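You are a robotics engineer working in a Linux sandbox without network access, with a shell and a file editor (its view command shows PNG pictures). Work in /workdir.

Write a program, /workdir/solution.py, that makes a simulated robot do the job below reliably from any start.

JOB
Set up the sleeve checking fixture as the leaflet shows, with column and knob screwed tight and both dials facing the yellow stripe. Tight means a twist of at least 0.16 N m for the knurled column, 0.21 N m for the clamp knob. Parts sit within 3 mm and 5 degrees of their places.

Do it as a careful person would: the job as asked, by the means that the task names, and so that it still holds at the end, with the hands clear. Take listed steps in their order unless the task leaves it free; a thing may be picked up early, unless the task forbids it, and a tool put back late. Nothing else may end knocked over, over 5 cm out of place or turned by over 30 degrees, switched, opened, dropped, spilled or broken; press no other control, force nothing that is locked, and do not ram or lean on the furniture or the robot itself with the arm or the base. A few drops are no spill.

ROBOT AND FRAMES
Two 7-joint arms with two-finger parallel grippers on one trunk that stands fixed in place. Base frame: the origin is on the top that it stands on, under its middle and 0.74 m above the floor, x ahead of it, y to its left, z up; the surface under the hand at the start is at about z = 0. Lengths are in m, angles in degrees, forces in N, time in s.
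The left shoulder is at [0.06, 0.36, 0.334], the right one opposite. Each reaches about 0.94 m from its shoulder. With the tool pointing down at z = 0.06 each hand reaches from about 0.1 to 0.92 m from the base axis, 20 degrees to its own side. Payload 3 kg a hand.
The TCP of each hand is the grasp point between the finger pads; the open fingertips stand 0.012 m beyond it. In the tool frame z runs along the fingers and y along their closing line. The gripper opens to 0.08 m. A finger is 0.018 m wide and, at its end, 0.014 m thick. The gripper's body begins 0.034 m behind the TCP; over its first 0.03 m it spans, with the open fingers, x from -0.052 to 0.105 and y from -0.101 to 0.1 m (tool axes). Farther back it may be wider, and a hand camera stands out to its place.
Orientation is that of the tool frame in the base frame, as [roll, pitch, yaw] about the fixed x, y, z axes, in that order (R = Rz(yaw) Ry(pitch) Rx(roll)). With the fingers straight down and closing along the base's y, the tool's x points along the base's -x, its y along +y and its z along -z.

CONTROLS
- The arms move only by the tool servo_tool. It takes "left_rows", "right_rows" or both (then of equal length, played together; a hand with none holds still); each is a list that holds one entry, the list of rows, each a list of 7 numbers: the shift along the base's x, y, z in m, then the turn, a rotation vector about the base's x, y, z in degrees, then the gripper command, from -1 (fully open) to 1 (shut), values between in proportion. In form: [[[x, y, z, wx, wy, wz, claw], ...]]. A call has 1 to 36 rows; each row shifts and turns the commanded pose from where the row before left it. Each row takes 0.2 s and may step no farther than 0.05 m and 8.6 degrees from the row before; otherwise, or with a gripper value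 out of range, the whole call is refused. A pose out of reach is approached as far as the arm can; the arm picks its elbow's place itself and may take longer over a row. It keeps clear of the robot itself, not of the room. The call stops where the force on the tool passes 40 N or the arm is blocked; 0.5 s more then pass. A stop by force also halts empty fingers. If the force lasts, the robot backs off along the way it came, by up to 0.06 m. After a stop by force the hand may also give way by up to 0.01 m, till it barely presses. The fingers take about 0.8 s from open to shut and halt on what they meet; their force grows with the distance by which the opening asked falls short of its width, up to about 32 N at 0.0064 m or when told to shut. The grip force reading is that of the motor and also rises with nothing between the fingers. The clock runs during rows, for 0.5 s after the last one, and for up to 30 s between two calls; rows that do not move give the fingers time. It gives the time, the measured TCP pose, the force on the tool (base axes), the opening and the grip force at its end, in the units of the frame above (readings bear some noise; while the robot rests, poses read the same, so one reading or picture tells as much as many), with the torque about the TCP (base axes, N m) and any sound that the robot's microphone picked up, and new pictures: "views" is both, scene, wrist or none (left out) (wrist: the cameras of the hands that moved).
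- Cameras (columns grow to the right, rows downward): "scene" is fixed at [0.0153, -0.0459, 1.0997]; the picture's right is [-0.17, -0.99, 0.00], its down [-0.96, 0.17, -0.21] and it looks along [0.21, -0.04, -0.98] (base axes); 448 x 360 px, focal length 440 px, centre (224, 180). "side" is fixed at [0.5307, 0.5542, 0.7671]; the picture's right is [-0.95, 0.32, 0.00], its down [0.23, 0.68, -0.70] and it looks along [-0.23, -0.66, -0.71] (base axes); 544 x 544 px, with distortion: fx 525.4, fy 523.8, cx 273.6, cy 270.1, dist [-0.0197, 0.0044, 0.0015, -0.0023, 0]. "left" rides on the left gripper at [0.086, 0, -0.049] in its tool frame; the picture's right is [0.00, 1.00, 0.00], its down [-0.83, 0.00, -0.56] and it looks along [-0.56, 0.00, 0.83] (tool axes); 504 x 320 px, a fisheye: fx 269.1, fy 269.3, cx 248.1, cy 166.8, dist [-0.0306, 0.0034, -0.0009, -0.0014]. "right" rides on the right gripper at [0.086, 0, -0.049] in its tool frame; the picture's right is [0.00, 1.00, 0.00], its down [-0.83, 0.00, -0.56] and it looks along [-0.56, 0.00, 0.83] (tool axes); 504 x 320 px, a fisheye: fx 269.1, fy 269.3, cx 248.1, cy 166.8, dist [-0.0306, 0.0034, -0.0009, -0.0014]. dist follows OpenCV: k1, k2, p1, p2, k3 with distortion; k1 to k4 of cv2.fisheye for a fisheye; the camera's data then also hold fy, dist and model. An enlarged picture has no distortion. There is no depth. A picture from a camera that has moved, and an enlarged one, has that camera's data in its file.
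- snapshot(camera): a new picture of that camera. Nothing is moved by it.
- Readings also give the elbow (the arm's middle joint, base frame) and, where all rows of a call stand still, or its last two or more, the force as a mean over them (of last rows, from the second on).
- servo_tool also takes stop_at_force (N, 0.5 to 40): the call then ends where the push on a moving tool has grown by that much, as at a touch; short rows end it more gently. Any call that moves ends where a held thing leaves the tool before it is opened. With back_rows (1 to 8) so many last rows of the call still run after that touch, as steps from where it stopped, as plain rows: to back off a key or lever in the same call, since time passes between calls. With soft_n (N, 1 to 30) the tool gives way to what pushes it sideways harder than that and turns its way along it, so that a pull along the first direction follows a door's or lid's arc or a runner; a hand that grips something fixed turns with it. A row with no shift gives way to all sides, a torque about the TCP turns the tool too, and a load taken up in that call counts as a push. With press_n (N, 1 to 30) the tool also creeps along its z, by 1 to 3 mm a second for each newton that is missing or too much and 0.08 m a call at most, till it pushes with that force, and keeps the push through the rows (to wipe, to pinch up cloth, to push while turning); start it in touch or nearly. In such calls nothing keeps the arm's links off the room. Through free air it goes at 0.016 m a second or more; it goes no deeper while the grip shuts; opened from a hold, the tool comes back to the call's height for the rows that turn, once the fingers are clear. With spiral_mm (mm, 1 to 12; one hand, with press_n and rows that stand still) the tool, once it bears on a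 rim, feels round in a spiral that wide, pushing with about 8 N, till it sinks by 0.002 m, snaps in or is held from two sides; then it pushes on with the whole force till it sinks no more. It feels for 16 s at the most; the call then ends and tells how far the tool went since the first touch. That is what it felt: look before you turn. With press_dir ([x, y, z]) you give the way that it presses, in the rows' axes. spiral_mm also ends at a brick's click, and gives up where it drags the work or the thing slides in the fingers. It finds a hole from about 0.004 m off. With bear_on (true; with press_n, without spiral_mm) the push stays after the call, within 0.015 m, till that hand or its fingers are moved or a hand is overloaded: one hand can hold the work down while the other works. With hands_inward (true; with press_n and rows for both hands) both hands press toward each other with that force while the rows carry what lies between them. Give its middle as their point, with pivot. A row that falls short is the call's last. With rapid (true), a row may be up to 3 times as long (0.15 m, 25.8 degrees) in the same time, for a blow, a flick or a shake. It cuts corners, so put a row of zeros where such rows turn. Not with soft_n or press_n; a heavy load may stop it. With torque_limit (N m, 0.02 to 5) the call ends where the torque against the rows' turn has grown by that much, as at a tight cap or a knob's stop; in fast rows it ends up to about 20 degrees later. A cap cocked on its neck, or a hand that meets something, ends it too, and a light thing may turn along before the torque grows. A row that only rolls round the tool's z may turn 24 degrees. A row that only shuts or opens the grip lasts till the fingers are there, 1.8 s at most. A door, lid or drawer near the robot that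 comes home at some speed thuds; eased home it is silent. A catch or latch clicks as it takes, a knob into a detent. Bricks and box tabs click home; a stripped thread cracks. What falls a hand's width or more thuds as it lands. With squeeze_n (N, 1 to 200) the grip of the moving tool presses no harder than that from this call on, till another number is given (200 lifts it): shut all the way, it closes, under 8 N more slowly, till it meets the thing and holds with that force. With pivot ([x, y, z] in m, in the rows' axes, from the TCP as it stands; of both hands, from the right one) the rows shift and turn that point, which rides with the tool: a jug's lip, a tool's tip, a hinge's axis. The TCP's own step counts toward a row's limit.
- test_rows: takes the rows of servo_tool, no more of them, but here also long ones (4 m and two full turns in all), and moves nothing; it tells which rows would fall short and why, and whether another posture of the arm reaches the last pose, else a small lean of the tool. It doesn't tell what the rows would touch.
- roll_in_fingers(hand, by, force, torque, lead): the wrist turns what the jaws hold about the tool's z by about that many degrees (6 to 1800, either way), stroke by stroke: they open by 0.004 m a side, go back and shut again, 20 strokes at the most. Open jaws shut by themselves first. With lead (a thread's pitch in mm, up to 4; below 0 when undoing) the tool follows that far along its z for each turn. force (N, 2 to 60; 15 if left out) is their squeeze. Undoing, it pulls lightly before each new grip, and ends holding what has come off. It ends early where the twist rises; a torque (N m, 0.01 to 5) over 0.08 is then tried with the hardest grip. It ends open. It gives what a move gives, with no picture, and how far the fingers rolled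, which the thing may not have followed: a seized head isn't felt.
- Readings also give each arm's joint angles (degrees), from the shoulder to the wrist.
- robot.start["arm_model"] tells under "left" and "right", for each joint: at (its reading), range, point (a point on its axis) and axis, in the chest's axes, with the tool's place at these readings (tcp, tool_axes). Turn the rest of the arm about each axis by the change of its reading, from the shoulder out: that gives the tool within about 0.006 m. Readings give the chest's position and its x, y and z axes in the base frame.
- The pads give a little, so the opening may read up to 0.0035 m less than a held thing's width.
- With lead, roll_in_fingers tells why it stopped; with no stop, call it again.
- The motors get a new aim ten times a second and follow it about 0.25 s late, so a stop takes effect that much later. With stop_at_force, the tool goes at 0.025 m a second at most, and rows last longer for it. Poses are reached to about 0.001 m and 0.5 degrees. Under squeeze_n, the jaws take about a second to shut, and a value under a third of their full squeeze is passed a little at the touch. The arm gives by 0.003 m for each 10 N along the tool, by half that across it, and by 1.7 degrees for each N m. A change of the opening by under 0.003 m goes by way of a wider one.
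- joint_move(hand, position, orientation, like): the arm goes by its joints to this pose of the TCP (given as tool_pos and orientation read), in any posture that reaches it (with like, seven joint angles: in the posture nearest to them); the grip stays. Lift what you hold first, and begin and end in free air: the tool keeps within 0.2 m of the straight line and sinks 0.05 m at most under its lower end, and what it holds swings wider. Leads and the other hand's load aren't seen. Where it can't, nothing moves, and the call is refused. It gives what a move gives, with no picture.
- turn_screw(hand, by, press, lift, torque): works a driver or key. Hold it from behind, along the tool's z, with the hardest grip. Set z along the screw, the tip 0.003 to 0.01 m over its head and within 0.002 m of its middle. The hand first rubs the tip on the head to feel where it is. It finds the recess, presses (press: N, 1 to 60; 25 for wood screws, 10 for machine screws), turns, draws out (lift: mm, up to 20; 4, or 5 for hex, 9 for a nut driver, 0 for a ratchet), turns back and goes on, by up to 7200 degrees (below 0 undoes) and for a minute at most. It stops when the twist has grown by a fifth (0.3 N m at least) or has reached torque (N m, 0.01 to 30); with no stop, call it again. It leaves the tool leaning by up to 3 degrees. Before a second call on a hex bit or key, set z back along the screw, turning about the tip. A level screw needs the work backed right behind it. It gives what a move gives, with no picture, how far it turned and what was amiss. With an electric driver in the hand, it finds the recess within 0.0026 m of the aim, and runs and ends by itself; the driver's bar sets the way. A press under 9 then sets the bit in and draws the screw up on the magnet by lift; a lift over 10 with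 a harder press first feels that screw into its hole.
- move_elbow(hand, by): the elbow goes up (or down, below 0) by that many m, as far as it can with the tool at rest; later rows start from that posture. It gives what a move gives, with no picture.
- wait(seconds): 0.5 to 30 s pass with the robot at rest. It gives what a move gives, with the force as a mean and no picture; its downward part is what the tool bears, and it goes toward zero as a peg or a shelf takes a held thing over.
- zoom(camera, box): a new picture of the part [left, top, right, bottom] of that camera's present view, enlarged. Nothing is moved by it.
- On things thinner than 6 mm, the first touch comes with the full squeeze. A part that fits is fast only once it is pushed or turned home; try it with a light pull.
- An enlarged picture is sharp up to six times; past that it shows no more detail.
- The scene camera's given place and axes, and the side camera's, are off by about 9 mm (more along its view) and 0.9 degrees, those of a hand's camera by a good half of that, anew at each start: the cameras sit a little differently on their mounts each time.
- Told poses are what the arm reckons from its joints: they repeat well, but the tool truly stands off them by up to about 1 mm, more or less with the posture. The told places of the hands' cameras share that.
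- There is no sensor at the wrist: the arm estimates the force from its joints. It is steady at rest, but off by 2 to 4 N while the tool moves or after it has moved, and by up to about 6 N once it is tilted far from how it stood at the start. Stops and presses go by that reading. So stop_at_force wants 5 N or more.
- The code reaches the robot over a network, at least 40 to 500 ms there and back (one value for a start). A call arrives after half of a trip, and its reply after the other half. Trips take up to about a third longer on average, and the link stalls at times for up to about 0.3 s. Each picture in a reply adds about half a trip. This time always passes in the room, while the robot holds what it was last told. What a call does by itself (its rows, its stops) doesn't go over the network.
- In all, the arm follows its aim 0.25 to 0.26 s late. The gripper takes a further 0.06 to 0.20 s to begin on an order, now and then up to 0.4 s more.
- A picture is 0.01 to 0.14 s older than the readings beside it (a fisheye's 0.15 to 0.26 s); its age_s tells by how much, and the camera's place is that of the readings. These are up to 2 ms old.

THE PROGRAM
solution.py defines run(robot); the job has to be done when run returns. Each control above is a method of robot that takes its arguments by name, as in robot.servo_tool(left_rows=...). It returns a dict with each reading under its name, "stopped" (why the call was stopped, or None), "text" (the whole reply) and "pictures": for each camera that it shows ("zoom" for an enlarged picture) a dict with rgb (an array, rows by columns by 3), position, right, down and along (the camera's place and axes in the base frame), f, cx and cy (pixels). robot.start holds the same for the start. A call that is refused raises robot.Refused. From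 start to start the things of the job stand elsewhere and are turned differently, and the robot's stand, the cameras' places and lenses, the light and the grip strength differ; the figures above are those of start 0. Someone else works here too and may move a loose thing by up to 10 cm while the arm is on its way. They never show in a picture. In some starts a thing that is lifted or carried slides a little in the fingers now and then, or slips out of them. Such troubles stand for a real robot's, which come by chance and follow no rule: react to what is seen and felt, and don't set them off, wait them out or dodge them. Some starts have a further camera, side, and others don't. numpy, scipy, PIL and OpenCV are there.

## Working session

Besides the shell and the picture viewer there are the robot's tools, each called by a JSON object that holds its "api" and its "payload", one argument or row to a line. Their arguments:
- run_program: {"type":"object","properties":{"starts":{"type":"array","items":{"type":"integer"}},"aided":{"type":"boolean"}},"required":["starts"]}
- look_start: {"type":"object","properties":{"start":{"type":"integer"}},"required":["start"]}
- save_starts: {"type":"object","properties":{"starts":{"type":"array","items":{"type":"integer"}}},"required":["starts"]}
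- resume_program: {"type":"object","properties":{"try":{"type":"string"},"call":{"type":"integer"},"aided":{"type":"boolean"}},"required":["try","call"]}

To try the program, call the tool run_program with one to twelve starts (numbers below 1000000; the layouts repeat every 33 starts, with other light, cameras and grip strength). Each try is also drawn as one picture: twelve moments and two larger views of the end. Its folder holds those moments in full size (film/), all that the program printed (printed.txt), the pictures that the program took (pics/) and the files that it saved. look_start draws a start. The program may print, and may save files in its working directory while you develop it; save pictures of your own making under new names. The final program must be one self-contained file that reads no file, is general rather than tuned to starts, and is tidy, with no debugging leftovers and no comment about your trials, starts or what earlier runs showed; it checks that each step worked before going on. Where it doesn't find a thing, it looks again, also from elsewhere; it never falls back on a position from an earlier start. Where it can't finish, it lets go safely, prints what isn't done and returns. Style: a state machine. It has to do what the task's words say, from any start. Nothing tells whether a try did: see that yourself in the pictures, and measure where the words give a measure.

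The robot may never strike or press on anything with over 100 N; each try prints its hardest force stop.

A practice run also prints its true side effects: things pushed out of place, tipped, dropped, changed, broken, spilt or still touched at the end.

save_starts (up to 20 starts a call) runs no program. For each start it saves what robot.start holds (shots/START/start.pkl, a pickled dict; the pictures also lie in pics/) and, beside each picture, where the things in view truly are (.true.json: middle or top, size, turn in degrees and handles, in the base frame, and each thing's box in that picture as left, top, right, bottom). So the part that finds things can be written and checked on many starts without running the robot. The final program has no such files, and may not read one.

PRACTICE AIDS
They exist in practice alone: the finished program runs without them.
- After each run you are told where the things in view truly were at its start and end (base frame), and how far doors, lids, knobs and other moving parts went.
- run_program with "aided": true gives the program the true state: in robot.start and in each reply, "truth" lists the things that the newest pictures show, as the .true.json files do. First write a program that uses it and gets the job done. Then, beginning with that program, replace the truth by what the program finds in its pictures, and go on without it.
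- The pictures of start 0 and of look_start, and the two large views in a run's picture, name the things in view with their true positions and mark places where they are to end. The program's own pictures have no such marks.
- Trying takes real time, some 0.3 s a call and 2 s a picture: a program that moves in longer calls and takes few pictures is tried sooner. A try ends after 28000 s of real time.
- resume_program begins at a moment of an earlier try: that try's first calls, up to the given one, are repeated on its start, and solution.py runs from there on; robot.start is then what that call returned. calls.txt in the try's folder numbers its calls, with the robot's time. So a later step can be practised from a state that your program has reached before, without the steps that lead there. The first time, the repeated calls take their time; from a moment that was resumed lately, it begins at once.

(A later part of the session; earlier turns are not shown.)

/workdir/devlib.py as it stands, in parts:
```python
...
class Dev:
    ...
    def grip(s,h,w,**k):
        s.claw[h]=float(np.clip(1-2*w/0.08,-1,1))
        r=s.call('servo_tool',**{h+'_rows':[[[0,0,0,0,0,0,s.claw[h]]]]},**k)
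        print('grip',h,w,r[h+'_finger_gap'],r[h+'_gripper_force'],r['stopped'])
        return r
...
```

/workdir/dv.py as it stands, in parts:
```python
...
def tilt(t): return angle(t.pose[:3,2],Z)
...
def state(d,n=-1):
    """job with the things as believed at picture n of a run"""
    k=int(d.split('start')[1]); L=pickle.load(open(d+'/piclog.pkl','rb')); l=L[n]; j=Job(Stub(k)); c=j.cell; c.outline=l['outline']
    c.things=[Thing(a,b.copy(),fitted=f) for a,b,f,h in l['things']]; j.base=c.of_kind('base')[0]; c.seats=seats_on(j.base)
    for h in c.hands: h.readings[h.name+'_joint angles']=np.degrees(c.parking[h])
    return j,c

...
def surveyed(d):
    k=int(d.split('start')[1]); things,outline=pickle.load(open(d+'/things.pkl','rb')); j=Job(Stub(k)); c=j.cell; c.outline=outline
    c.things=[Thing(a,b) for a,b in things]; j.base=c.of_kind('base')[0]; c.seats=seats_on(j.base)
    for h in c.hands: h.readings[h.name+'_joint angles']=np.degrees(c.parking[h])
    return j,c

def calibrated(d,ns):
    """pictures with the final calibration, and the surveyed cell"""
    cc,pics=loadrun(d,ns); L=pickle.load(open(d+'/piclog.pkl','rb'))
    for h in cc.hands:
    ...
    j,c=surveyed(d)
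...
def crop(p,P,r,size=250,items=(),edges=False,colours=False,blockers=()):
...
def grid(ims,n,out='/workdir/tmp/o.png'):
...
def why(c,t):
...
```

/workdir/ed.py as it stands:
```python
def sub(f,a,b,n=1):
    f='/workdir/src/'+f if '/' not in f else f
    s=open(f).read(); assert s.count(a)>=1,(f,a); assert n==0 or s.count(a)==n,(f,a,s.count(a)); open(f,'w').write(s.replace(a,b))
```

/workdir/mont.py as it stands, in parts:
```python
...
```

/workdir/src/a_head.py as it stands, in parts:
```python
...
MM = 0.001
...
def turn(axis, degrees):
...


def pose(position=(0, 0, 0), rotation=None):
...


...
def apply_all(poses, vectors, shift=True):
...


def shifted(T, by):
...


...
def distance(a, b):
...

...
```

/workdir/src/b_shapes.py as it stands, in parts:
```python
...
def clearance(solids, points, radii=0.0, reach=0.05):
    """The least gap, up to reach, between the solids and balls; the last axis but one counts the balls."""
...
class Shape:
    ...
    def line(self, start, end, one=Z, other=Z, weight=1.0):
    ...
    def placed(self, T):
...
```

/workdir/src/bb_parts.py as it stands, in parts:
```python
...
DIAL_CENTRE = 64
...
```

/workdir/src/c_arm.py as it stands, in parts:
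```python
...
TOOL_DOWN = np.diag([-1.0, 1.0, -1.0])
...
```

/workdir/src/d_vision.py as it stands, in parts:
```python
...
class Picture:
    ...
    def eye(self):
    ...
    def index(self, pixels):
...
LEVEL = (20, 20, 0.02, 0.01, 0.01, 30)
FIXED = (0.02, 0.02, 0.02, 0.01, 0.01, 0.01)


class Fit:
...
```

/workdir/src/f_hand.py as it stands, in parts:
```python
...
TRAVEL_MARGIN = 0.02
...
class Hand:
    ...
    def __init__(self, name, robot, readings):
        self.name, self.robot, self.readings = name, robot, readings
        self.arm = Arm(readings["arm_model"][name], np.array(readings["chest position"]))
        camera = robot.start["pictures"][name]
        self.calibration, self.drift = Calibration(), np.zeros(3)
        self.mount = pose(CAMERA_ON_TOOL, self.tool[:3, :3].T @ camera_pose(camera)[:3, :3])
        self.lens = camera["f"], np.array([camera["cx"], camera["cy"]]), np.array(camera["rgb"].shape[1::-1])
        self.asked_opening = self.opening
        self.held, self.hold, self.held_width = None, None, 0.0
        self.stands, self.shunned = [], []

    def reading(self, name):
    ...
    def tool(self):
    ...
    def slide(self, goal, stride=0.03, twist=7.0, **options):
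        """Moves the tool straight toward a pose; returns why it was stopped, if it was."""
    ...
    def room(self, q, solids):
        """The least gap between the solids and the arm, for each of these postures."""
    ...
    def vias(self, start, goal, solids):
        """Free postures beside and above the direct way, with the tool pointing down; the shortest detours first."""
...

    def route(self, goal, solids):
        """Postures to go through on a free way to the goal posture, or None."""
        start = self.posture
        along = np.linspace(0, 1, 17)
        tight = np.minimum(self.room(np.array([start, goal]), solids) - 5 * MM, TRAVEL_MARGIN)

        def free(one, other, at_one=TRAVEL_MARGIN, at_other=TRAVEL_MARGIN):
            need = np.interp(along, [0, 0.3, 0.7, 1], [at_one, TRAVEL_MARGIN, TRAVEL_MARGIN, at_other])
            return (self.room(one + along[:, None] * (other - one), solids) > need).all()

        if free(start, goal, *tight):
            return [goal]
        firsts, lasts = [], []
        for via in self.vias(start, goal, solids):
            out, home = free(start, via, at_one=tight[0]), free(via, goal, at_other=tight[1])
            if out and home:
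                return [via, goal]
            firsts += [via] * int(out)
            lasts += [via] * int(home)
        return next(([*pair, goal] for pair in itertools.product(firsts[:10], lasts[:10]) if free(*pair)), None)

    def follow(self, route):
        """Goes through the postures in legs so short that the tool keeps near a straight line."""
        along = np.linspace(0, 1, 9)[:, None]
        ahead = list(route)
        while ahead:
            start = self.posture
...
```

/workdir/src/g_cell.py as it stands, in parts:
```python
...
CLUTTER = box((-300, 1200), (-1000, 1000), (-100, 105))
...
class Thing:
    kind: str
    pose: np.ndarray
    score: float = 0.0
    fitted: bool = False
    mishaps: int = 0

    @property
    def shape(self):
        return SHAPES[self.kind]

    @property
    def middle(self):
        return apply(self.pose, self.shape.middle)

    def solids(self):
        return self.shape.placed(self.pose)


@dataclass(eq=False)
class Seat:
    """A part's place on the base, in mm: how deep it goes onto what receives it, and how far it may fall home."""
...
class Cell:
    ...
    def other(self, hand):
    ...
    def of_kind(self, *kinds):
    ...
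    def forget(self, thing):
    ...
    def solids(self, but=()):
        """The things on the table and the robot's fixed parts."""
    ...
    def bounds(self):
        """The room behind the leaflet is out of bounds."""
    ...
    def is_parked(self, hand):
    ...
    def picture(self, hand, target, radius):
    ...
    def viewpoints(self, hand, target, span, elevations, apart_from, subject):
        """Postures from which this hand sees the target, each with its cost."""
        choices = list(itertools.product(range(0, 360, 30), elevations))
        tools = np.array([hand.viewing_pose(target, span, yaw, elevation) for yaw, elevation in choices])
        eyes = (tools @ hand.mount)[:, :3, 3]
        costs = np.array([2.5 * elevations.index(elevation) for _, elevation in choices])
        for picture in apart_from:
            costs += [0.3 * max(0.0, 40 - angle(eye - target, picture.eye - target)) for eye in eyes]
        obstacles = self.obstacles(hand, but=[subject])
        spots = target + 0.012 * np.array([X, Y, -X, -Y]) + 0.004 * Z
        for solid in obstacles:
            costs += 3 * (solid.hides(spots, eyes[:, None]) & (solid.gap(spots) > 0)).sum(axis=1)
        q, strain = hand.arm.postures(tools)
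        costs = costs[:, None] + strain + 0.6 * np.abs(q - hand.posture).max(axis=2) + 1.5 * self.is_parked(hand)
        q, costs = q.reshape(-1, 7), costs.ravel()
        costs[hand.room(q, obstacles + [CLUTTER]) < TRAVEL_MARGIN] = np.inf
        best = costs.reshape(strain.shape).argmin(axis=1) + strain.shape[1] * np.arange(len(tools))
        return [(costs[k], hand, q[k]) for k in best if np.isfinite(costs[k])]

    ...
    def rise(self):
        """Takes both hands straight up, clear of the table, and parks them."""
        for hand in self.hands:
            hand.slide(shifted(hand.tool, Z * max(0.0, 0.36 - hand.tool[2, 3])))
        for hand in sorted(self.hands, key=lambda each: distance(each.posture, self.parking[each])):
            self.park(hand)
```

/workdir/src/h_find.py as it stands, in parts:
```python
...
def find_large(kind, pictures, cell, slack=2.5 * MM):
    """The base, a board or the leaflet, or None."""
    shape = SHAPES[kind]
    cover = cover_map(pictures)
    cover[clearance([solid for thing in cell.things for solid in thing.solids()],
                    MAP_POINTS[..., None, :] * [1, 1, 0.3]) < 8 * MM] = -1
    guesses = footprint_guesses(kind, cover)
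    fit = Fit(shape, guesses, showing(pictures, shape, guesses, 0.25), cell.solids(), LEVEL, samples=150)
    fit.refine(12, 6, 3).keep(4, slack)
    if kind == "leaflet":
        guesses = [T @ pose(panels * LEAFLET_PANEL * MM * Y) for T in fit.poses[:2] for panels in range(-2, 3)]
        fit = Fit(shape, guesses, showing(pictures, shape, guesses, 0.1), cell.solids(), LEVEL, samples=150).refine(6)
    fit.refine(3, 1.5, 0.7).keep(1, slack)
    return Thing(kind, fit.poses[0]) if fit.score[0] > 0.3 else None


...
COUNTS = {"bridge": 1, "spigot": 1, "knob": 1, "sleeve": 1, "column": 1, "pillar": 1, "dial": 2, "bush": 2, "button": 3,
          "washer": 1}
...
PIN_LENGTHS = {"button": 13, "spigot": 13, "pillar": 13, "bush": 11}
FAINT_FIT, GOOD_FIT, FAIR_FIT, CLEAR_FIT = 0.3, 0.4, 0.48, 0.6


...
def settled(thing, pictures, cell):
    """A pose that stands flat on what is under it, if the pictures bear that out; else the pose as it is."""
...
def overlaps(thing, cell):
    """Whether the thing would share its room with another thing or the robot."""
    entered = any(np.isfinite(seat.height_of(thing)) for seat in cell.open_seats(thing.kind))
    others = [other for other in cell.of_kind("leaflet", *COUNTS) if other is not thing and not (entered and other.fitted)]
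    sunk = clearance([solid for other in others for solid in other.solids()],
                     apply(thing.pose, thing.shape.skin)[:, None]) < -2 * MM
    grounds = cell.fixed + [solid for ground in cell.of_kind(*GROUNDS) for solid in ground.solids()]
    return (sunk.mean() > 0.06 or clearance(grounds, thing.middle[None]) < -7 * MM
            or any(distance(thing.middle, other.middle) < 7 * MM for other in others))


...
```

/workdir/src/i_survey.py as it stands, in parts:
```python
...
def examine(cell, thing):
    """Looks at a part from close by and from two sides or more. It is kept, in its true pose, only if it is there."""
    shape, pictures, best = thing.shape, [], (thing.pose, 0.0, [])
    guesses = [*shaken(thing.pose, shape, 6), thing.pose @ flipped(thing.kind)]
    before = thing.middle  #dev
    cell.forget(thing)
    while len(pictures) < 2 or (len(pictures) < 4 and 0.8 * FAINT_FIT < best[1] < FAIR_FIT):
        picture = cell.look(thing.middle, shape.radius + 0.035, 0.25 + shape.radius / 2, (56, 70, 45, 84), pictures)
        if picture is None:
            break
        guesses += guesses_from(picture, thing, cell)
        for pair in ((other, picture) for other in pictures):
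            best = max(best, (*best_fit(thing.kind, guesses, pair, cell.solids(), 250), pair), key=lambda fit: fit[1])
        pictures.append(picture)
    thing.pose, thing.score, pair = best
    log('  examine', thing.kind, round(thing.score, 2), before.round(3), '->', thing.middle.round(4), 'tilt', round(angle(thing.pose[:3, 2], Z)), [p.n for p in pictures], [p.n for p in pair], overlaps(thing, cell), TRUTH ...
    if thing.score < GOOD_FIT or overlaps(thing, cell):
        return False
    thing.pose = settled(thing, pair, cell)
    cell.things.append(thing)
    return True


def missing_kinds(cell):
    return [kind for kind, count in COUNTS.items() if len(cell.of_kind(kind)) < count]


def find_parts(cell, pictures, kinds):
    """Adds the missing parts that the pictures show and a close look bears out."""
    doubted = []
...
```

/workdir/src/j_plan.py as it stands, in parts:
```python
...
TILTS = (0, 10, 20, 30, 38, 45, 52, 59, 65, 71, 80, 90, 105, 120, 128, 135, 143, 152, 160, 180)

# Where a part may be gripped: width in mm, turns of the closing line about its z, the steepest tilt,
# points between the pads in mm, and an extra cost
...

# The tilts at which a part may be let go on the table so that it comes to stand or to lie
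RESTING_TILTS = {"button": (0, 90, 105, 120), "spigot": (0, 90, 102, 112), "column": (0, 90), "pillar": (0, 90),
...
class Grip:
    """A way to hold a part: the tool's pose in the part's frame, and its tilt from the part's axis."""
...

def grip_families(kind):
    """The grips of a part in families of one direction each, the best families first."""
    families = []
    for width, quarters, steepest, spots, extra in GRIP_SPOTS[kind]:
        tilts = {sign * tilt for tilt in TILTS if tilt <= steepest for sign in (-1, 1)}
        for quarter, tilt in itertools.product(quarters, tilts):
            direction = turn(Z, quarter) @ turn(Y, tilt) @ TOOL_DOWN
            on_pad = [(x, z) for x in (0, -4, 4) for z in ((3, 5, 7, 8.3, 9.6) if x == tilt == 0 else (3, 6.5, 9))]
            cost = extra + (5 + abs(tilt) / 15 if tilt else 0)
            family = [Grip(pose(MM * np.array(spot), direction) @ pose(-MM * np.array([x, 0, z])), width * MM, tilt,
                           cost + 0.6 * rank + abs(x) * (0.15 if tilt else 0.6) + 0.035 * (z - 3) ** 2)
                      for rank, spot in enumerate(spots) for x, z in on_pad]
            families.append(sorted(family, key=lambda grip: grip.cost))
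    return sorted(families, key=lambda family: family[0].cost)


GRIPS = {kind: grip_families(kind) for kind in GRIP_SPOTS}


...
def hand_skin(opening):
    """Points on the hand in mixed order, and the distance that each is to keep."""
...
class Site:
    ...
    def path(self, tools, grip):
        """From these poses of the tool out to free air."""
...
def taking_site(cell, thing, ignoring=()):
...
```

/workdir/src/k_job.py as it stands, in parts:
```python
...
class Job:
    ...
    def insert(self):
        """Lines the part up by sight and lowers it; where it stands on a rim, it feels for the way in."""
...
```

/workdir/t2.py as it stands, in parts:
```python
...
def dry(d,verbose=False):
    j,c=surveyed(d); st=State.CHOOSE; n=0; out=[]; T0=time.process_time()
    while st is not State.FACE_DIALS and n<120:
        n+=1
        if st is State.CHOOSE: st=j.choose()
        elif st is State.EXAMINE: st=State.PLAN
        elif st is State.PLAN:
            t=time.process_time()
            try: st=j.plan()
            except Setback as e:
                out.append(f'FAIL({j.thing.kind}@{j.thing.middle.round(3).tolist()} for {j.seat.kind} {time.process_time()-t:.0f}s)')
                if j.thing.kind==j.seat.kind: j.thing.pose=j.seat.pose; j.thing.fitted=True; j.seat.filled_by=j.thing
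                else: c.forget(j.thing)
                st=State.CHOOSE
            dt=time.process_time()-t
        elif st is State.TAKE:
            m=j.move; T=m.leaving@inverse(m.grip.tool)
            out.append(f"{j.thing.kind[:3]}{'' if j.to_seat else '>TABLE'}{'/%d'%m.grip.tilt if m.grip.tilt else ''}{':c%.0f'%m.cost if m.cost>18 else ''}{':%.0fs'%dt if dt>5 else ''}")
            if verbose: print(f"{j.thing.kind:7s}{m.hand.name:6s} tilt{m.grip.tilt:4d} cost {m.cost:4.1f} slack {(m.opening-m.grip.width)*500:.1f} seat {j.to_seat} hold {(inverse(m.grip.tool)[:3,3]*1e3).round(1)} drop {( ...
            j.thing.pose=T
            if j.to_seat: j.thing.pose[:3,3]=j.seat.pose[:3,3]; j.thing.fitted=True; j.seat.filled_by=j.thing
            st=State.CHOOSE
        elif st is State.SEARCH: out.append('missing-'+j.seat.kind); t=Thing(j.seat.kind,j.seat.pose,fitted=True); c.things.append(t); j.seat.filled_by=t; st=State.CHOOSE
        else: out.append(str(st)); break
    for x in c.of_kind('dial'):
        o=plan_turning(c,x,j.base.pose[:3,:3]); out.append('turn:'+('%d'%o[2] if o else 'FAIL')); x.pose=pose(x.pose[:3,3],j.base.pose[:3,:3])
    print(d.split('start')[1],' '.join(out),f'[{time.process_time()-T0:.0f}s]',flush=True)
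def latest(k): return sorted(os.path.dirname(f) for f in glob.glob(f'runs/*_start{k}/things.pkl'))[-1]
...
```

```bash
cd /workdir && grep -c "\[\] \[\]" runs/02[234]_start*/log.txt | grep -v ":0"; cut -c1-150 runs/024_start22/log.txt | head -40; grep -n "" runs/024_start22/trace.txt | sed -n '118,132p' | cut -c1-330
```

```text
runs/024_start22/log.txt:12
SURVEY None t=0 real=0 cpu=1
sightings [4, 1, 1, 1, 4, 1, 1, 1]
calibrated 1.47 [-0.8, 0.5, -3.2, -0.7, -5.5, -13.3, -0.2, -0.1, -0.0, -2.3, 8.2, -6.5, 0.0, 2.1, 1.4, 0.2, 0.1, 0.0] [[0.2, -0.1, 2.9], [-0.2, 0.2, -
large [('base', [0.2898, 0.0705, -0.0]), ('parts board', [0.2956, -0.215, -0.0]), ('pin block', [0.3118, 0.3844, -0.0]), ('leaflet', [0.5501, 0.0532, 
 candidate bush 0.78 [0.211 0.245 0.009] | truth err [-1.2  1.  -1. ] tilt 0 yaw -139.0
  examine bush 0.76 [0.211 0.245 0.009] -> [0.2126 0.2443 0.0093] tilt 0 [35, 36] [35, 36] False | truth err [ 0.6  0.3 -0.7] tilt 0 yaw -139.0
 candidate button 0.77 [0.043 0.212 0.005] | truth err [-3.2 -0.1 -6.8] tilt 0 yaw -41.0
  examine button 0.82 [0.043 0.212 0.005] -> [0.0457 0.2124 0.0122] tilt 1 [37, 38] [37, 38] False | truth err [-0.3  0.4  0.2] tilt 0 yaw -41.0
 candidate spigot 0.75 [0.393 0.152 0.018] | truth err [0.6 0.4 1.4] tilt 0 yaw -81.0
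  examine spigot 0.0 [0.393 0.152 0.018] -> [0.3926 0.1524 0.0184] tilt 0 [] [] False | truth err [0.6 0.4 1.4] tilt 0 yaw -81.0
 candidate bush 0.75 [0.397 0.209 0.01 ] | truth err [ 1.2 -0.2  0.1] tilt 0 yaw -41.0
  examine bush 0.0 [0.397 0.209 0.01 ] -> [0.3972 0.2088 0.0101] tilt 2 [] [] False | truth err [ 1.2 -0.2  0.1] tilt 0 yaw -41.0
 candidate button 0.72 [0.251 0.244 0.014] | truth err [-1.8  0.9  1.9] tilt 0 yaw 2.0
  examine button 0.0 [0.251 0.244 0.014] -> [0.2512 0.2439 0.0139] tilt 8 [] [] False | truth err [-1.8  0.9  1.9] tilt 0 yaw 2.0
 candidate bridge 0.71 [ 0.21  -0.299  0.019] | truth err [-1.5 -0.3  1. ] tilt 7 yaw 74.0
  examine bridge 0.0 [ 0.21  -0.299  0.019] -> [ 0.2095 -0.2993  0.019 ] tilt 9 [] [] False | truth err [-1.5 -0.3  1. ] tilt 7 yaw 74.0
 candidate sleeve 0.69 [0.109 0.058 0.014] | truth err [ 0.   0.2 -0.7] tilt 0 yaw -116.0
  examine sleeve 0.0 [0.109 0.058 0.014] -> [0.109  0.0582 0.0143] tilt 3 [] [] False | truth err [ 0.   0.2 -0.7] tilt 0 yaw -116.0
 candidate button 0.66 [0.128 0.182 0.004] | truth err [ 0.1 -0.6 -8.2] tilt 0 yaw 171.0
  examine button 0.0 [0.128 0.182 0.004] -> [0.1281 0.1824 0.0038] tilt 5 [] [] False | truth err [ 0.1 -0.6 -8.2] tilt 0 yaw 171.0
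 candidate washer 0.65 [ 0.166 -0.029  0.001] | truth err [-1.1 -0.  -2.6] tilt 0 yaw -176.0
  examine washer 0.0 [ 0.166 -0.029  0.001] -> [ 0.1659 -0.029   0.0014] tilt 2 [] [] False | truth err [-1.1 -0.  -2.6] tilt 0 yaw -176.0
 candidate column 0.65 [ 0.261 -0.049  0.049] | truth err [ 0.7  0.5 -2.1] tilt 0 yaw 103.0
  examine column 0.0 [ 0.261 -0.049  0.049] -> [ 0.2607 -0.0495  0.0489] tilt 1 [] [] False | truth err [ 0.7  0.5 -2.1] tilt 0 yaw 103.0
 candidate bridge 0.57 [ 0.212 -0.299  0.024] | truth err [ 0.6 -0.3  5.6] tilt 7 yaw 74.0
 candidate knob 0.56 [ 0.327 -0.08   0.016] | truth err [-0.5  1.7  2. ] tilt 18 yaw 20.0
  examine knob 0.0 [ 0.327 -0.08   0.016] -> [ 0.3275 -0.0803  0.016 ] tilt 20 [] [] False | truth err [-0.5  1.7  2. ] tilt 18 yaw 20.0
 candidate knob 0.54 [ 0.327 -0.08   0.016] | truth err [-0.8  1.7  2.2] tilt 18 yaw 20.0
 candidate dial 0.5 [ 0.312 -0.132  0.017] | truth err [0.8 0.1 0.1] tilt 90 yaw 11.0
  examine dial 0.0 [ 0.312 -0.132  0.017] -> [ 0.3118 -0.1319  0.0171] tilt 88 [] [] False | truth err [0.8 0.1 0.1] tilt 90 yaw 11.0
 candidate button 0.48 [0.399 0.206 0.016] | truth err [146.5 -36.9   3.7] tilt 0 yaw 2.0
  examine button 0.0 [0.399 0.206 0.016] -> [0.3995 0.2061 0.0157] tilt 27 [] [] False | truth err [146.5 -36.9   3.7] tilt 0 yaw 2.0
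 candidate column 0.47 [0.061 0.275 0.046] | truth err [-198.5  324.8   -5.1] tilt 0 yaw 103.0
  examine column 0.06 [0.061 0.275 0.046] -> [0.0614 0.2776 0.0422] tilt 4 [39, 40] [39, 40] False | truth err [-198.6  327.6   -8.8] tilt 0 yaw 103.0
 candidate dial 0.47 [ 0.333 -0.355  0.016] | truth err [0.  1.  3.8] tilt 77 yaw -150.0
  examine dial 0.59 [ 0.333 -0.355  0.016] -> [ 0.3339 -0.3561  0.0115] tilt 77 [41, 42] [41, 42] False | truth err [ 0.9 -0.1 -0.5] tilt 77 yaw -150.
 candidate pillar 0.47 [0.324 0.432 0.053] | truth err [1.1 0.5 2.8] tilt 0 yaw -98.0
  examine pillar 0.0 [0.324 0.432 0.053] -> [0.3241 0.4325 0.0528] tilt 1 [] [] False | truth err [1.1 0.5 2.8] tilt 0 yaw -98.0
 candidate pillar 0.46 [0.324 0.433 0.053] | truth err [1.  0.9 2.8] tilt 0 yaw -98.0
 candidate button 0.46 [0.235 0.099 0.023] | truth err [106.9 -83.7  11.1] tilt 0 yaw 171.0
118:328.0 right joint_move {'position': [0.433, -0.181, 0.323], 'orientation': [178.0, -5.0, -176.0]} -> [0.4335, -0.1812, 0.3224] [177.9, -5.2, -176.0] F [-1.6, -1.9, 0.1] [0.22, -0.08, -0.05] gap 0.08 q [22.2, -20.1, 1.8, 140.7, 4.9, 63.7, 17.6] 
119:330.1 right joint_move {'position': [0.176, 0.066, 0.172], 'orientation': [-180.0, -10.0, -150.0]} -> [0.1765, 0.0662, 0.1723] [-179.9, -10.3, -150.1] F [-0.1, -0.3, 0.0] [0.16, -0.05, 0.06] gap 0.08 q [62.0, 1.0, 10.9, 142.5, 9.7, 44.6, 35.6] 
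120:331.2 right wait {'seconds': 0.5} -> [0.1771, 0.066, 0.1725] [180.0, -10.4, -150.1] F [-1.4, -0.7, -0.4] [0.2, -0.18, -0.04] gap 0.08 q [61.9, 0.9, 10.9, 142.6, 9.8, 44.6, 35.5] 
121:336.9 right joint_move {'position': [0.293, 0.133, 0.172], 'orientation': [-180.0, -10.0, 30.0]} -> [0.2939, 0.1333, 0.1725] [179.9, -10.0, 30.0] F [-1.4, -1.0, -0.1] [0.08, -0.08, -0.03] gap 0.08 q [60.3, 10.7, 4.7, 133.5, -14.0, 28.3, -133.2] 
122:338.0 right wait {'seconds': 0.5} -> [0.2939, 0.1333, 0.1726] [179.9, -10.0, 29.9] F [-1.5, -0.8, -0.1] [0.11, -0.15, 0.01] gap 0.08 q [60.3, 10.7, 4.7, 133.5, -14.0, 28.3, -133.1] 
123:341.2 right joint_move {'position': [0.235, 0.167, 0.172], 'orientation': [180.0, -10.0, 90.0]} -> [0.2349, 0.167, 0.1728] [179.8, -10.0, 90.3] F [0.3, -1.5, -1.3] [0.28, 0.12, 0.02] gap 0.08 q [33.1, 14.7, 37.2, 132.6, -12.0, 26.6, -191.3] 
124:342.4 right wait {'seconds': 0.5} -> [0.235, 0.1669, 0.1727] [179.9, -10.0, 90.1] F [-0.3, -1.4, -1.5] [0.29, 0.1, -0.02] gap 0.08 q [33.1, 14.7, 37.2, 132.7, -12.0, 26.6, -191.2] 
125:345.4 right joint_move {'position': [0.201, 0.044, 0.211], 'orientation': [-180.0, -10.0, 60.0]} -> [0.2016, 0.0445, 0.2104] [179.9, -10.4, 59.9] F [-0.9, -0.1, 0.0] [0.07, 0.04, 0.04] gap 0.08 q [69.1, -12.4, 1.9, 156.3, -3.9, 25.9, -165.6] 
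126:346.5 right wait {'seconds': 0.5} -> [0.2015, 0.0445, 0.2105] [179.8, -10.4, 60.0] F [-1.7, 0.6, -0.2] [0.03, -0.11, 0.01] gap 0.08 q [69.1, -12.4, 1.9, 156.3, -3.9, 26.0, -165.6] 
127:350.2 right joint_move {'position': [0.229, -0.06, 0.211], 'orientation': [180.0, -10.0, -30.0]} -> [0.2294, -0.0597, 0.2103] [179.9, -10.1, -30.3] F [-1.1, 0.0, -1.0] [0.04, -0.03, 0.08] gap 0.08 q [59.5, -23.8, 4.7, 163.2, -12.2, 42.0, -76.8] 
128:351.3 right wait {'seconds': 0.5} -> [0.2296, -0.0596, 0.2106] [179.9, -10.1, -30.2] F [-0.8, -0.2, -0.5] [0.02, 0.02, -0.02] gap 0.08 q [59.5, -23.8, 4.7, 163.2, -12.2, 42.0, -76.9] 
129:355.4 right joint_move {'position': [0.133, -0.039, 0.224], 'orientation': [-180.0, -24.0, -150.0]} -> [0.1335, -0.039, 0.2241] [-179.9, -24.3, -149.9] F [-0.1, -2.4, -1.1] [0.27, 0.24, -0.07] gap 0.08 q [65.1, -17.7, 4.6, 153.0, 18.0, 65.2, 28.5] 
130:356.5 right wait {'seconds': 0.5} -> [0.1336, -0.039, 0.2241] [-179.9, -24.3, -149.8] F [0.5, -2.3, -0.8] [0.26, 0.26, -0.06] gap 0.08 q [65.1, -17.7, 4.5, 153.0, 18.0, 65.2, 28.4] 
131:361.1 right joint_move {'position': [0.201, -0.088, 0.211], 'orientation': [180.0, -10.0, -60.0]} -> [0.202, -0.0878, 0.2104] [-179.9, -10.3, -60.1] F [-1.5, 0.0, -1.2] [-0.02, -0.08, -0.04] gap 0.08 q [67.7, -28.8, -1.9, 166.0, -12.2, 49.5, -45.4] 
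132:362.2 right wait {'seconds': 0.5} -> [0.2019, -0.0878, 0.2104] [-179.9, -10.3, -60.2] F [-1.9, -0.1, -1.0] [-0.04, -0.19, 0.0] gap 0.08 q [67.6, -28.8, -1.8, 166.0, -12.1, 49.5, -45.3] 
```

```bash
cd /workdir && cat > tmp/d1.py <<'E'
import sys; sys.path.insert(0,'/workdir')
from dv import *
d='runs/024_start22'; L=pickle.load(open(d+'/piclog.pkl','rb'))
j,c=state(d,38); c.hands[0].readings.update(L[38]['readings'])
for h in c.hands: print(h.name,c.is_parked(h),np.degrees(h.posture).round(),h.tool[:3,3].round(3), np.degrees(c.parking[h]).round())
h=[h for h in c.hands if not c.is_parked(h)][0]
ob=c.solids()+c.bounds()+c.other(h).solids()+[CLUTTER]
print(h.room(np.array([h.posture,c.parking[h]]),ob))
t=time.time(); print(h.route(c.parking[h],ob),time.time()-t)
v=h.vias(h.posture,c.parking[h],ob); print(len(v))
al=np.linspace(0,1,17)[:,None]; q=h.posture+al*(c.parking[h]-h.posture)
for i,s in enumerate(ob):
    r=h.room(q,[s])
    if r.min()<0.03: print(i,s.pose[:3,3].round(3),s.half,(r*1e3).round())
E
timeout 100 python3 tmp/d1.py
```

```text
left False [ 138.  -36.  -10.  164.   -8.   52. -196.] [-0.137  0.108  0.252] [-26. -42.   0. 139.   0.  83.  -0.]
right True [-25. -42.   0. 139.  -0.  83.  -0.] [ 0.359 -0.5    0.45 ] [-26. -42.   0. 139.   0.  83.  -0.]
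[0.02700311 0.05      ]
None 0.423353910446167
125
3 [-0.015  0.     0.55 ] [0.03 0.03 0.55] [ 27. -34. -32. -48. -51.  23.  50.  50.  50.  50.  50.  50.  50.  50.
  50.  50.  50.]
```

```bash
cd /workdir && cat > tmp/d2.py <<'E'
import sys; sys.path.insert(0,'/workdir')
from dv import *
from t2 import latest
for k in (1,2,3,8):
    j,c=surveyed(latest(k)); t=c.of_kind('washer')[0]; print(k,t.middle.round(3),round(tilt(t),1),why(c,t))
    src=taking_site(c,t); g=GRIPS['washer'][0][-1]
    tools=src.poses@g.tool; pts,mar=hand_skin(round(g.width+5*MM,4))
    best=np.full(len(tools),1.0)
    for s in src.solids:
        r=clearance([s],apply_all(tools,pts),mar)
        if r[:24].min()<0: print('   ',s.pose[:3,3].round(3),s.half.round(3),(r[:24]*1e3).round().astype(int).tolist())
c,pics=calibrated('runs/024_start24',[61,64])
grid([crop(p,[0.046,0.452,0.007],0.05,400) for p in pics],2)
E
timeout 200 python3 tmp/d2.py
```

```text
1 [ 0.104 -0.133  0.003] 3.3 room [] reach 0 ok []
    [ 0.45  0.   -0.05] [0.75 1.   0.05] [-1, -1, -2, -2, -2, -2, -2, -2, -3, -2, -2, -2, -2, -2, -2, -2, -2, -3, -2, -2, -2, -2, -2, -2]
    [-0.005  0.     0.085] [0.065 0.035 0.025] [10, 29, 48, 43, 46, 44, 45, 39, 25, 1, 3, 2, 17, 36, 37, 10, -8, -5, 12, 35, 32, 8, 3, 1]
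    [ 0.259 -0.139  0.004] [0.122 0.12  0.004] [-3, -3, -4, -4, -4, -4, -1, 4, 10, 17, 17, 10, 4, -1, -3, -4, -4, -4, -4, -3, 2, 9, 9, 3]
    [ 0.134 -0.162  0.017] [0.014 0.092 0.006] [-6, -7, -7, -7, -7, -7, -7, -7, -7, -7, -7, -7, -7, -7, -7, -7, -7, -7, -7, -7, -7, -7, -7, -7]
2 [ 0.5   -0.313  0.004] 180.0 room [] reach 0 ok []
    [ 0.45  0.   -0.05] [0.75 1.   0.05] [-53, -53, -53, -53, -53, -53, -53, -53, -53, -53, -53, -53, -53, -53, -53, -53, -53, -53, -53, -53, -53, -53, -53, -53]
    [ 0.596 -0.057  0.097] [0.151 0.214 0.076] [-8, -20, -28, -29, -24, -7, 10, -2, -15, -16, -16, 0, -5, -16, -28, -29, -28, -14, 2, 0, -2, -1, -5, -3]
3 [ 0.051 -0.075  0.004] 0.0 room [] reach 0 ok []
    [-0.01   0.     0.055] [0.055 0.055 0.055] [-26, -39, -56, -55, -53, -38, -21, -23, -23, -22, -24, -17, -34, -46, -53, -55, -45, -31, -14, -35, -51, -51, -41, -19]
    [-0.005  0.     0.085] [0.065 0.035 0.025] [-26, -26, -26, -26, -26, -18, -23, -22, -25, -19, -21, -26, -26, -26, -26, -26, -26, -11, -27, -28, -28, -27, -27, -25]
    [-0.015  0.     0.55 ] [0.03 0.03 0.55] [4, -10, -31, -33, -30, -12, 4, 6, 5, 7, 4, 10, -4, -17, -32, -32, -22, -5, 12, -5, -30, -32, -19, 5]
8 [ 0.155 -0.281  0.004] 0.0 room [] reach 0 ok []
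    [ 0.06 -0.36  0.07] [0.076 0.076 0.07 ] [-16, -44, -70, -70, -53, -25, -24, -46, -60, -58, -59, -37, -21, -17, -17, -15, -18, -15, -31, -53, -60, -58, -53, -29]
    [-0.03  -0.36   0.055] [0.07  0.096 0.055] [-3, -3, 5, 20, 20, 8, 9, 6, 9, 20, 36, 49, 50, 49, 50, 36, 13, 6, 9, 8, 13, 25, 24, -3]
```

View /workdir/tmp/o.png

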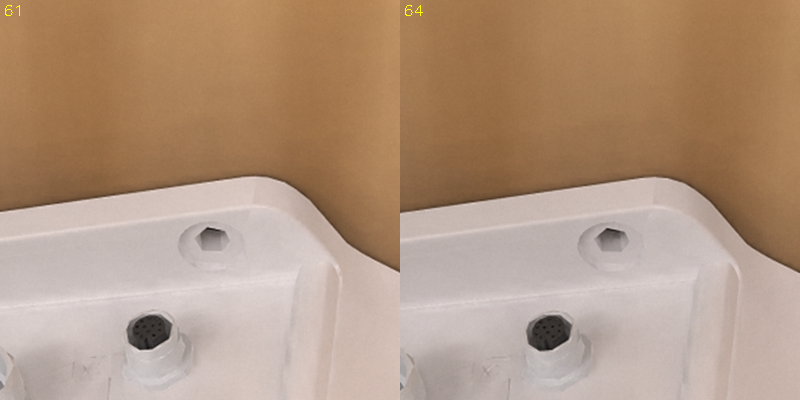

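```bash
cd /workdir && sed -n 272,282p src/h_find.py && python3 - <<'E'
from ed import sub
# --- rise: up, then back over the table
sub('g_cell.py','''        """Takes both hands straight up, clear of the table, and parks them."""
        for hand in self.hands:
            hand.slide(shifted(hand.tool, Z * max(0.0, 0.36 - hand.tool[2, 3])))
''','''        """Takes both hands straight up, then back from the table's far edge, and parks them."""
        for hand in self.hands:
            hand.slide(shifted(hand.tool, Z * max(0.0, 0.36 - hand.tool[2, 3])))
            hand.slide(shifted(hand.tool, X * min(0.0, 0.5 - hand.tool[0, 3])))
''')
# --- routes may go back along the trail
sub('f_hand.py','''        self.stands, self.shunned = [], []
''','''        self.stands, self.shunned, self.trail = [], [], []
''')
sub('f_hand.py','''    def route(self, goal, solids):
        """Postures to go through on a free way to the goal posture, or None."""
        start = self.posture
        along = np.linspace(0, 1, 17)
        tight = np.minimum(self.room(np.array([start, goal]), solids) - 5 * MM, TRAVEL_MARGIN)

        def free(one, other, at_one=TRAVEL_MARGIN, at_other=TRAVEL_MARGIN):
            need = np.interp(along, [0, 0.3, 0.7, 1], [at_one, TRAVEL_MARGIN, TRAVEL_MARGIN, at_other])
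            return (self.room(one + along[:, None] * (other - one), solids) > need).all()

        if free(start, goal, *tight):
            return [goal]
        firsts, lasts = [], []
        for via in self.vias(start, goal, solids):
            out, home = free(start, via, at_one=tight[0]), free(via, goal, at_other=tight[1])
            if out and home:
                return [via, goal]
            firsts += [via] * int(out)
            lasts += [via] * int(home)
        return next(([*pair, goal] for pair in itertools.product(firsts[:10], lasts[:10]) if free(*pair)), None)

    def follow(self, route):
        """Goes through the postures in legs so short that the tool keeps near a straight line."""
        along = np.linspace(0, 1, 9)[:, None]
        ahead = list(route)
''','''    def is_free(self, one, other, solids):
        """Whether the straight way between two postures is free; it may be tight where they are."""
        along = np.linspace(0, 1, 17)
        room = self.room(one + along[:, None] * (other - one), solids)
        at_one, at_other = np.minimum(room[[0, -1]] - 5 * MM, TRAVEL_MARGIN)
        return (room > np.interp(along, [0, 0.3, 0.7, 1], [at_one, TRAVEL_MARGIN, TRAVEL_MARGIN, at_other])).all()

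    def detour(self, start, goal, solids):
        """Postures to go through on a free way from start to goal, or None."""
        if self.is_free(start, goal, solids):
            return [goal]
        firsts, lasts = [], []
        for via in self.vias(start, goal, solids):
            out, home = self.is_free(start, via, solids), self.is_free(via, goal, solids)
            if out and home:
                return [via, goal]
            firsts += [via] * int(out)
            lasts += [via] * int(home)
        pairs = itertools.product(firsts[:10], lasts[:10])
        return next(([*pair, goal] for pair in pairs if self.is_free(*pair, solids)), None)

    def route(self, goal, solids):
        """A free way to the goal posture that, if need be, first goes back the way the arm came; or None."""
        retreat = [self.posture]
        for earlier in (*self.trail[:-8:-1], None):
            onward = self.detour(retreat[-1], goal, solids)
            if onward:
                return retreat[1:] + onward
            if earlier is None or not self.is_free(retreat[-1], earlier, solids):
                return None
            retreat.append(earlier)

    def follow(self, route):
        """Goes through the postures in legs so short that the tool keeps near a straight line."""
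        along = np.linspace(0, 1, 9)[:, None]
        ahead = list(route)
        self.trail += [self.posture, *route[:-1]]
''')
# viewpoints: keep in front of the arms' stands
sub('g_cell.py','''        costs = np.array([2.5 * elevations.index(elevation) for _, elevation in choices])
''','''        costs = np.array([2.5 * elevations.index(elevation) for _, elevation in choices])
        costs += 40 * np.maximum(0, 0.08 - tools[:, 0, 3])
''')
# doubtful things
sub('g_cell.py','''    def solids(self):
        return self.shape.placed(self.pose)


@dataclass(eq=False)
class Seat:''','''    @property
    def doubtful(self):
        """Whether it may not be there at all: it was faintly seen, or has often foiled the hand."""
        return not self.fitted and (self.score < FAIR_FIT or self.mishaps > 2)

    def solids(self):
        return self.shape.placed(self.pose)


@dataclass(eq=False)
class Seat:''')
sub('h_find.py','''FAINT_FIT, GOOD_FIT, FAIR_FIT, CLEAR_FIT = 0.3, 0.4, 0.48, 0.6
''','')
sub('d_vision.py','''FIXED = (0.02, 0.02, 0.02, 0.01, 0.01, 0.01)
''','''FIXED = (0.02, 0.02, 0.02, 0.01, 0.01, 0.01)
FAINT_FIT, GOOD_FIT, FAIR_FIT, CLEAR_FIT = 0.3, 0.4, 0.48, 0.6
''')
sub('i_survey.py','''        for pair in ((other, picture) for other in pictures):
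''','''        for pair in ((other, picture) for other in pictures if distance(other.eye, picture.eye) > 0.05):
''')
sub('i_survey.py','''    while len(pictures) < 2 or (len(pictures) < 4 and 0.8 * FAINT_FIT < best[1] < FAIR_FIT):
''','''    while len(pictures) < 4 and (not best[2] or 0.8 * FAINT_FIT < best[1] < FAIR_FIT):
''')
sub('i_survey.py','''    thing.pose = settled(thing, pair, cell)
    cell.things.append(thing)
    return True


def missing_kinds(cell):
    return [kind for kind, count in COUNTS.items() if len(cell.of_kind(kind)) < count]
''','''    thing.pose = settled(thing, pair, cell)
    cell.things.append(thing)
    for other in sorted(cell.of_kind(thing.kind), key=lambda each: each.score)[:-COUNTS[thing.kind]]:
        if other.doubtful and other is not thing:
            cell.forget(other)
    return True


def missing_kinds(cell):
    return [kind for kind, count in COUNTS.items() if sum(not thing.doubtful for thing in cell.of_kind(kind)) < count]
''')
sub('h_find.py','''    others = [other for other in cell.of_kind("leaflet", *COUNTS) if other is not thing and not (entered and other.fitted)]
''','''    others = [other for other in cell.of_kind("leaflet", *COUNTS) if other is not thing and not (entered and other.fitted)
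              and (other.kind == thing.kind or other.score > min(FAIR_FIT, thing.score))]
''')
sub('h_find.py','''    return Thing(kind, fit.poses[0]) if fit.score[0] > 0.3 else None''','''    return Thing(kind, fit.poses[0], 1.0) if fit.score[0] > FAINT_FIT else None''')
sub('/workdir/dv.py','c.things=[Thing(a,b) for a,b in things]','c.things=[Thing(a,b,0.7) for a,b in things]')
sub('/workdir/dv.py','Thing(a,b.copy(),fitted=f)','Thing(a,b.copy(),0.7,fitted=f)')
E
cat >> tmp/d1.py <<'E'
h.trail=[np.radians(L[n]['readings']['left_joint angles']) for n in (36,37)]
print(h.route(c.parking[h],ob))
E
timeout 100 python3 tmp/d1.py; grep "left joint_move" runs/024_start22/trace.txt | sed -n '20,32p' | sed 's/.*-> //' | sed 's/F.*gap//'
```

```text
    return fit.poses[0], fit.score[0]


def settled(thing, pictures, cell):
    """A pose that stands flat on what is under it, if the pictures bear that out; else the pose as it is."""
    shape, T = thing.shape, thing.pose
    up = min(((X, -X) if thing.kind == "dial" else (Z, -Z)), key=lambda axis: angle(T[:3, :3] @ axis, Z))
    if angle(T[:3, :3] @ up, Z) > 14:
        return T
    rotation = aligning(T[:3, :3] @ up, Z) @ T[:3, :3]
    ground = ground_under(thing.middle, cell)
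left False [ 138.  -36.  -10.  164.   -8.   52. -196.] [-0.137  0.108  0.252] [-26. -42.   0. 139.   0.  83.  -0.]
right True [-25. -42.   0. 139.  -0.  83.  -0.] [ 0.359 -0.5    0.45 ] [-26. -42.   0. 139.   0.  83.  -0.]
[0.02700311 0.05      ]
None 0.2606990337371826
125
3 [-0.015  0.     0.55 ] [0.03 0.03 0.55] [ 27. -34. -32. -48. -51.  23.  50.  50.  50.  50.  50.  50.  50.  50.
  50.  50.  50.]
None
[0.3059, 0.0803, 0.1779] [180.0, -40.1, -149.9]  0.08 q [39.6, -3.2, -5.3, 149.0, 41.1, 61.4, 35.4] 
[0.4234, 0.148, 0.2877] [180.0, -9.3, 29.9]  0.08 q [36.5, -20.9, -3.7, 148.8, -12.8, 48.5, -108.9] 
[0.3674, -0.0596, 0.1617] [179.8, 10.7, -60.3]  0.08 q [44.7, 14.8, 9.5, 124.8, -4.3, 51.4, -183.3] 
[0.4322, -0.0095, 0.2256] [-157.7, -28.2, -60.6]  0.08 q [20.3, -0.2, 20.2, 142.9, -72.9, 12.4, -125.5] 
[0.2454, 0.1867, 0.1586] [-179.9, -10.2, -60.0]  0.08 q [-17.0, -15.0, 44.0, 160.8, -142.0, -26.2, -67.0] 
[0.2797, 0.245, 0.1583] [179.8, -10.3, -0.1]  0.08 q [-40.9, -25.7, 57.4, 162.3, -137.1, -28.4, -22.0] 
[0.5304, 0.4257, 0.4075] [119.4, -19.9, 127.4]  0.08 q [-32.1, -33.4, 27.9, 150.7, -68.9, 27.6, -11.2] 
[0.3593, 0.4998, 0.4496] [-179.9, 0.2, -154.8]  0.08 q [-25.2, -42.0, 0.1, 139.4, 0.2, 82.3, 0.0] 
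[0.1773, 0.161, 0.4275] [177.3, -0.3, 27.0]  0.08 q [57.8, -64.6, 1.1, 154.0, 1.0, 87.8, -94.8] 
[-0.0705, 0.2638, 0.3707] [-179.2, -5.0, -150.5]  0.08 q [141.6, -87.3, 1.3, 168.9, 1.2, 93.3, -188.6] 
[-0.137, 0.1077, 0.2522] [179.8, 0.8, -150.2]  0.08 q [137.6, -35.6, -10.4, 164.4, -7.8, 51.9, -196.2] 
[-0.1283, 0.1645, 0.3043] [180.0, 0.6, -150.2]  0.08 q [139.5, -52.3, -5.4, 166.1, -4.8, 66.7, -192.1] 
[-0.0076, 0.2038, 0.4603] [-179.7, 0.6, -108.2]  0.08 q [118.9, -72.1, -2.3, 150.4, -2.4, 102.3, -170.5] 
```

```bash
cd /workdir && cat >> tmp/d1.py <<'E'
h.trail=[np.radians(v) for v in ([-25.2, -42.0, 0.1, 139.4, 0.2, 82.3, 0.0],[57.8, -64.6, 1.1, 154.0, 1.0, 87.8, -94.8],[141.6, -87.3, 1.3, 168.9, 1.2, 93.3, -188.6])]
print(h.route(c.parking[h],ob))
E
timeout 100 python3 tmp/d1.py | tail -4
python3 - <<'E'
from ed import sub
s=open('/workdir/src/j_plan.py').read()
a=s.index('# Where a part may be gripped'); b=s.index('# The tilts at which a part may be let go')
s=s[:a]+'''ACROSS, ENDWISE = [np.eye(3)], [turn(X, 90)]


def closing_lines(spins, rolls=(0,), about=X):
    return [turn(about, roll) @ turn(Z, spin) for spin in spins for roll in rolls]


# Where a part may be gripped: width in mm, turns of the closing line from the part's y, the range of tilts about
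# that line, heights or points between the pads in mm, and an extra cost
GRIP_SPOTS = {
    "button": [(14, ACROSS, (0, 180), (18.5, 21.5), 0), (24, ENDWISE, (0, 0), (12,), 16)],
    "spigot": [(37.2, ACROSS, (0, 180), (23.5, 29), 0), (34, ENDWISE, (0, 0), (17,), 16)],
    "column": [(26, ACROSS, (0, 135), (52, 40, 25), 0)],
    "pillar": [(20, ACROSS, (0, 135), (62, 48, 35), 0)],
    "sleeve": [(56, ACROSS, (0, 180), (15, 22), 0), (30, ENDWISE, (0, 0), (15,), 16)],
    "washer": [(26, ACROSS, (0, 90), (4.5, 6.8), 0), (8, ENDWISE, (0, 0), (4,), 16)],
    "knob": [(33, ACROSS, (0, 180), (9.5, 13.5), 0), (19, ENDWISE, (0, 0), (9.5,), 16)],
    "bush": [(20, ACROSS, (0, 180), (15.5, 18), 0), (20, ENDWISE, (0, 0), (10,), 16)],
    "bridge": [(28, closing_lines([90]), (0, 45), [(0, y, 6), (0, y, 9.5)], abs(y) / 9)
               for y in (0, 14, -14, 36, -36, 56, -56, 72, -72)],
    "dial": [(44, closing_lines([0, 180]), (0, 135), (DIAL_CENTRE,), 0),
             (18, closing_lines([90, 270]), (0, 59), (DIAL_CENTRE + 8,), 0),
             (44, closing_lines([0, 180], (-20, 20, -38, 38)), (52, 128), (DIAL_CENTRE,), 5),
             (8, closing_lines([0, 180]), (45, 135), (26,), 7)],
}

'''+s[b:]
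a=s.index('def grip_families'); b=s.index('GRIPS = ')
s=s[:a]+'''def grip_families(kind):
    """The grips of a part in families of one direction each, the best families first."""
    families = []
    for width, lines, (least, most), spots, extra in GRIP_SPOTS[kind]:
        tilts = {sign * tilt for tilt in TILTS if least <= tilt <= most for sign in (-1, 1)}
        points = [MM * (spot * Z if np.isscalar(spot) else np.array(spot)) for spot in spots]
        for line, tilt in itertools.product(lines, tilts):
            direction = line @ turn(Y, tilt) @ TOOL_DOWN
            on_pad = [(x, z) for x in (0, -4, 4) for z in ((3, 5, 7, 8.3, 9.6) if x == tilt == 0 else (3, 6.5, 9))]
            cost = extra + (5 + abs(tilt) / 15 if tilt else 0)
            family = [Grip(pose(point, direction) @ pose(-MM * np.array([x, 0, z])), width * MM, tilt,
                           cost + 1.2 * rank + abs(x) * (0.15 if tilt else 0.6) + 0.035 * (z - 3) ** 2)
                      for rank, point in enumerate(points) for x, z in on_pad]
            families.append(sorted(family, key=lambda grip: grip.cost))
    return sorted(families, key=lambda family: family[0].cost)


'''+s[b:]
open('/workdir/src/j_plan.py','w').write(s)
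E
cat > dryall.sh <<'E'
#!/bin/bash
# dry run of the planner on layouts
cd /workdir; export OMP_NUM_THREADS=1 OPENBLAS_NUM_THREADS=1
printf "%s\n" "$@" | xargs -P2 -I{} timeout 500 python3 t2.py {} 2>&1 | sort -n
E
chmod +x dryall.sh; sed -i 's/t=Thing(j.seat.kind,j.seat.pose,fitted=True)/t=Thing(j.seat.kind,j.seat.pose,0.7,fitted=True)/' t2.py; ./dryall.sh 0 1 2 3 4 5 6 7 8 9 10
```

```text
None
[array([ 2.47138622, -1.52367244,  0.02268928,  2.94786111,  0.02094395,
        1.62839219, -3.29169097]), array([-0.4473368 , -0.73055494,  0.00806899,  2.43029997,  0.00535614,
        1.4418714 , -0.00571465])]
0 but but but/-30 spi col pil sle/52 bri/38 was kno>TABLE/-10 kno bus bus dia/80 dia/-52 turn:30 turn:45 [17s]
1 but but/52:7s but/-30:c20 spi col pil sle bri/20 was/10 kno bus>TABLE/105 bus/-20 bus/-65 dia/-45 dia/-80 turn:-134 turn:30 [28s]
2 but but but spi col>TABLE/30 col pil sle/-30 bri/-30 FAIL(washer@[0.5, -0.313, 0.004] for washer 4s) kno bus/38 bus dia/-80:c19 dia/-20 turn:135 turn:150 [22s]
3 but but but/52 spi/38 col pil sle bri/20 FAIL(washer@[0.051, -0.075, 0.004] for washer 2s) kno bus/-20 bus/38:7s dia/-71:c18 dia/-71 turn:45 turn:45 [33s]
4 but but but/-30 spi col>TABLE/30 col missing-pillar sle bri was/30 kno>TABLE/160:c20 kno>TABLE/80 kno>TABLE/20 kno bus>TABLE bus bus dia/71:c23 dia/80 turn:-59 turn:-134 [27s]
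5 but/45 but/38:7s but spi col pil sle bri/30 was kno bus/10:5s bus dia/-71 dia>TABLE/120 dia/-80:c20 turn:-134 turn:104 [31s]
6 but but/-30 but/38:5s spi/-38 col pil sle bri was kno>TABLE/-20 kno bus/10 bus dia/-71 dia/90:c24 turn:15 turn:45 [26s]
7 but but>TABLE/120 but/52:c24 but>TABLE/-71 but>TABLE/-65 but>TABLE/-65 but>TABLE/-65 but>TABLE/-65 but>TABLE/-65 but>TABLE/-65 but>TABLE/-65 but>TABLE/-65 but>TABLE/-65 but>TABLE/-65 but>TABLE/-65 but>TABLE/-65 but>TABLE/-65 State.GIVE_UP turn:FAIL turn:FAIL [20s]
8 but but but spi>TABLE/120 spi/65 col pil sle FAIL(bridge@[0.216, -0.106, 0.008] for bridge 0s) FAIL(washer@[0.155, -0.281, 0.004] for washer 1s) kno bus bus/30:8s dia>TABLE/120 dia/90 dia/-52 turn:-134 turn:149 [27s]
9 FAIL(button@[0.28, 0.047, 0.004] for button 0s) but but/20:5s spi>TABLE/-59 spi/59 col>TABLE/-10 col pil sle bri was kno>TABLE/30 kno FAIL(bush@[0.2, 0.357, 0.01] for bush 5s) bus FAIL(dial@[0.486, -0.096, 0.017] for dial 0s) dia/-80 turn:0 turn:45 [25s]
10 but but but spi/-38 col pil sle bri/20 was kno bus bus dia>TABLE/120:c21 dia/-45 dia/-59 turn:-44 turn:-134 [14s]
```

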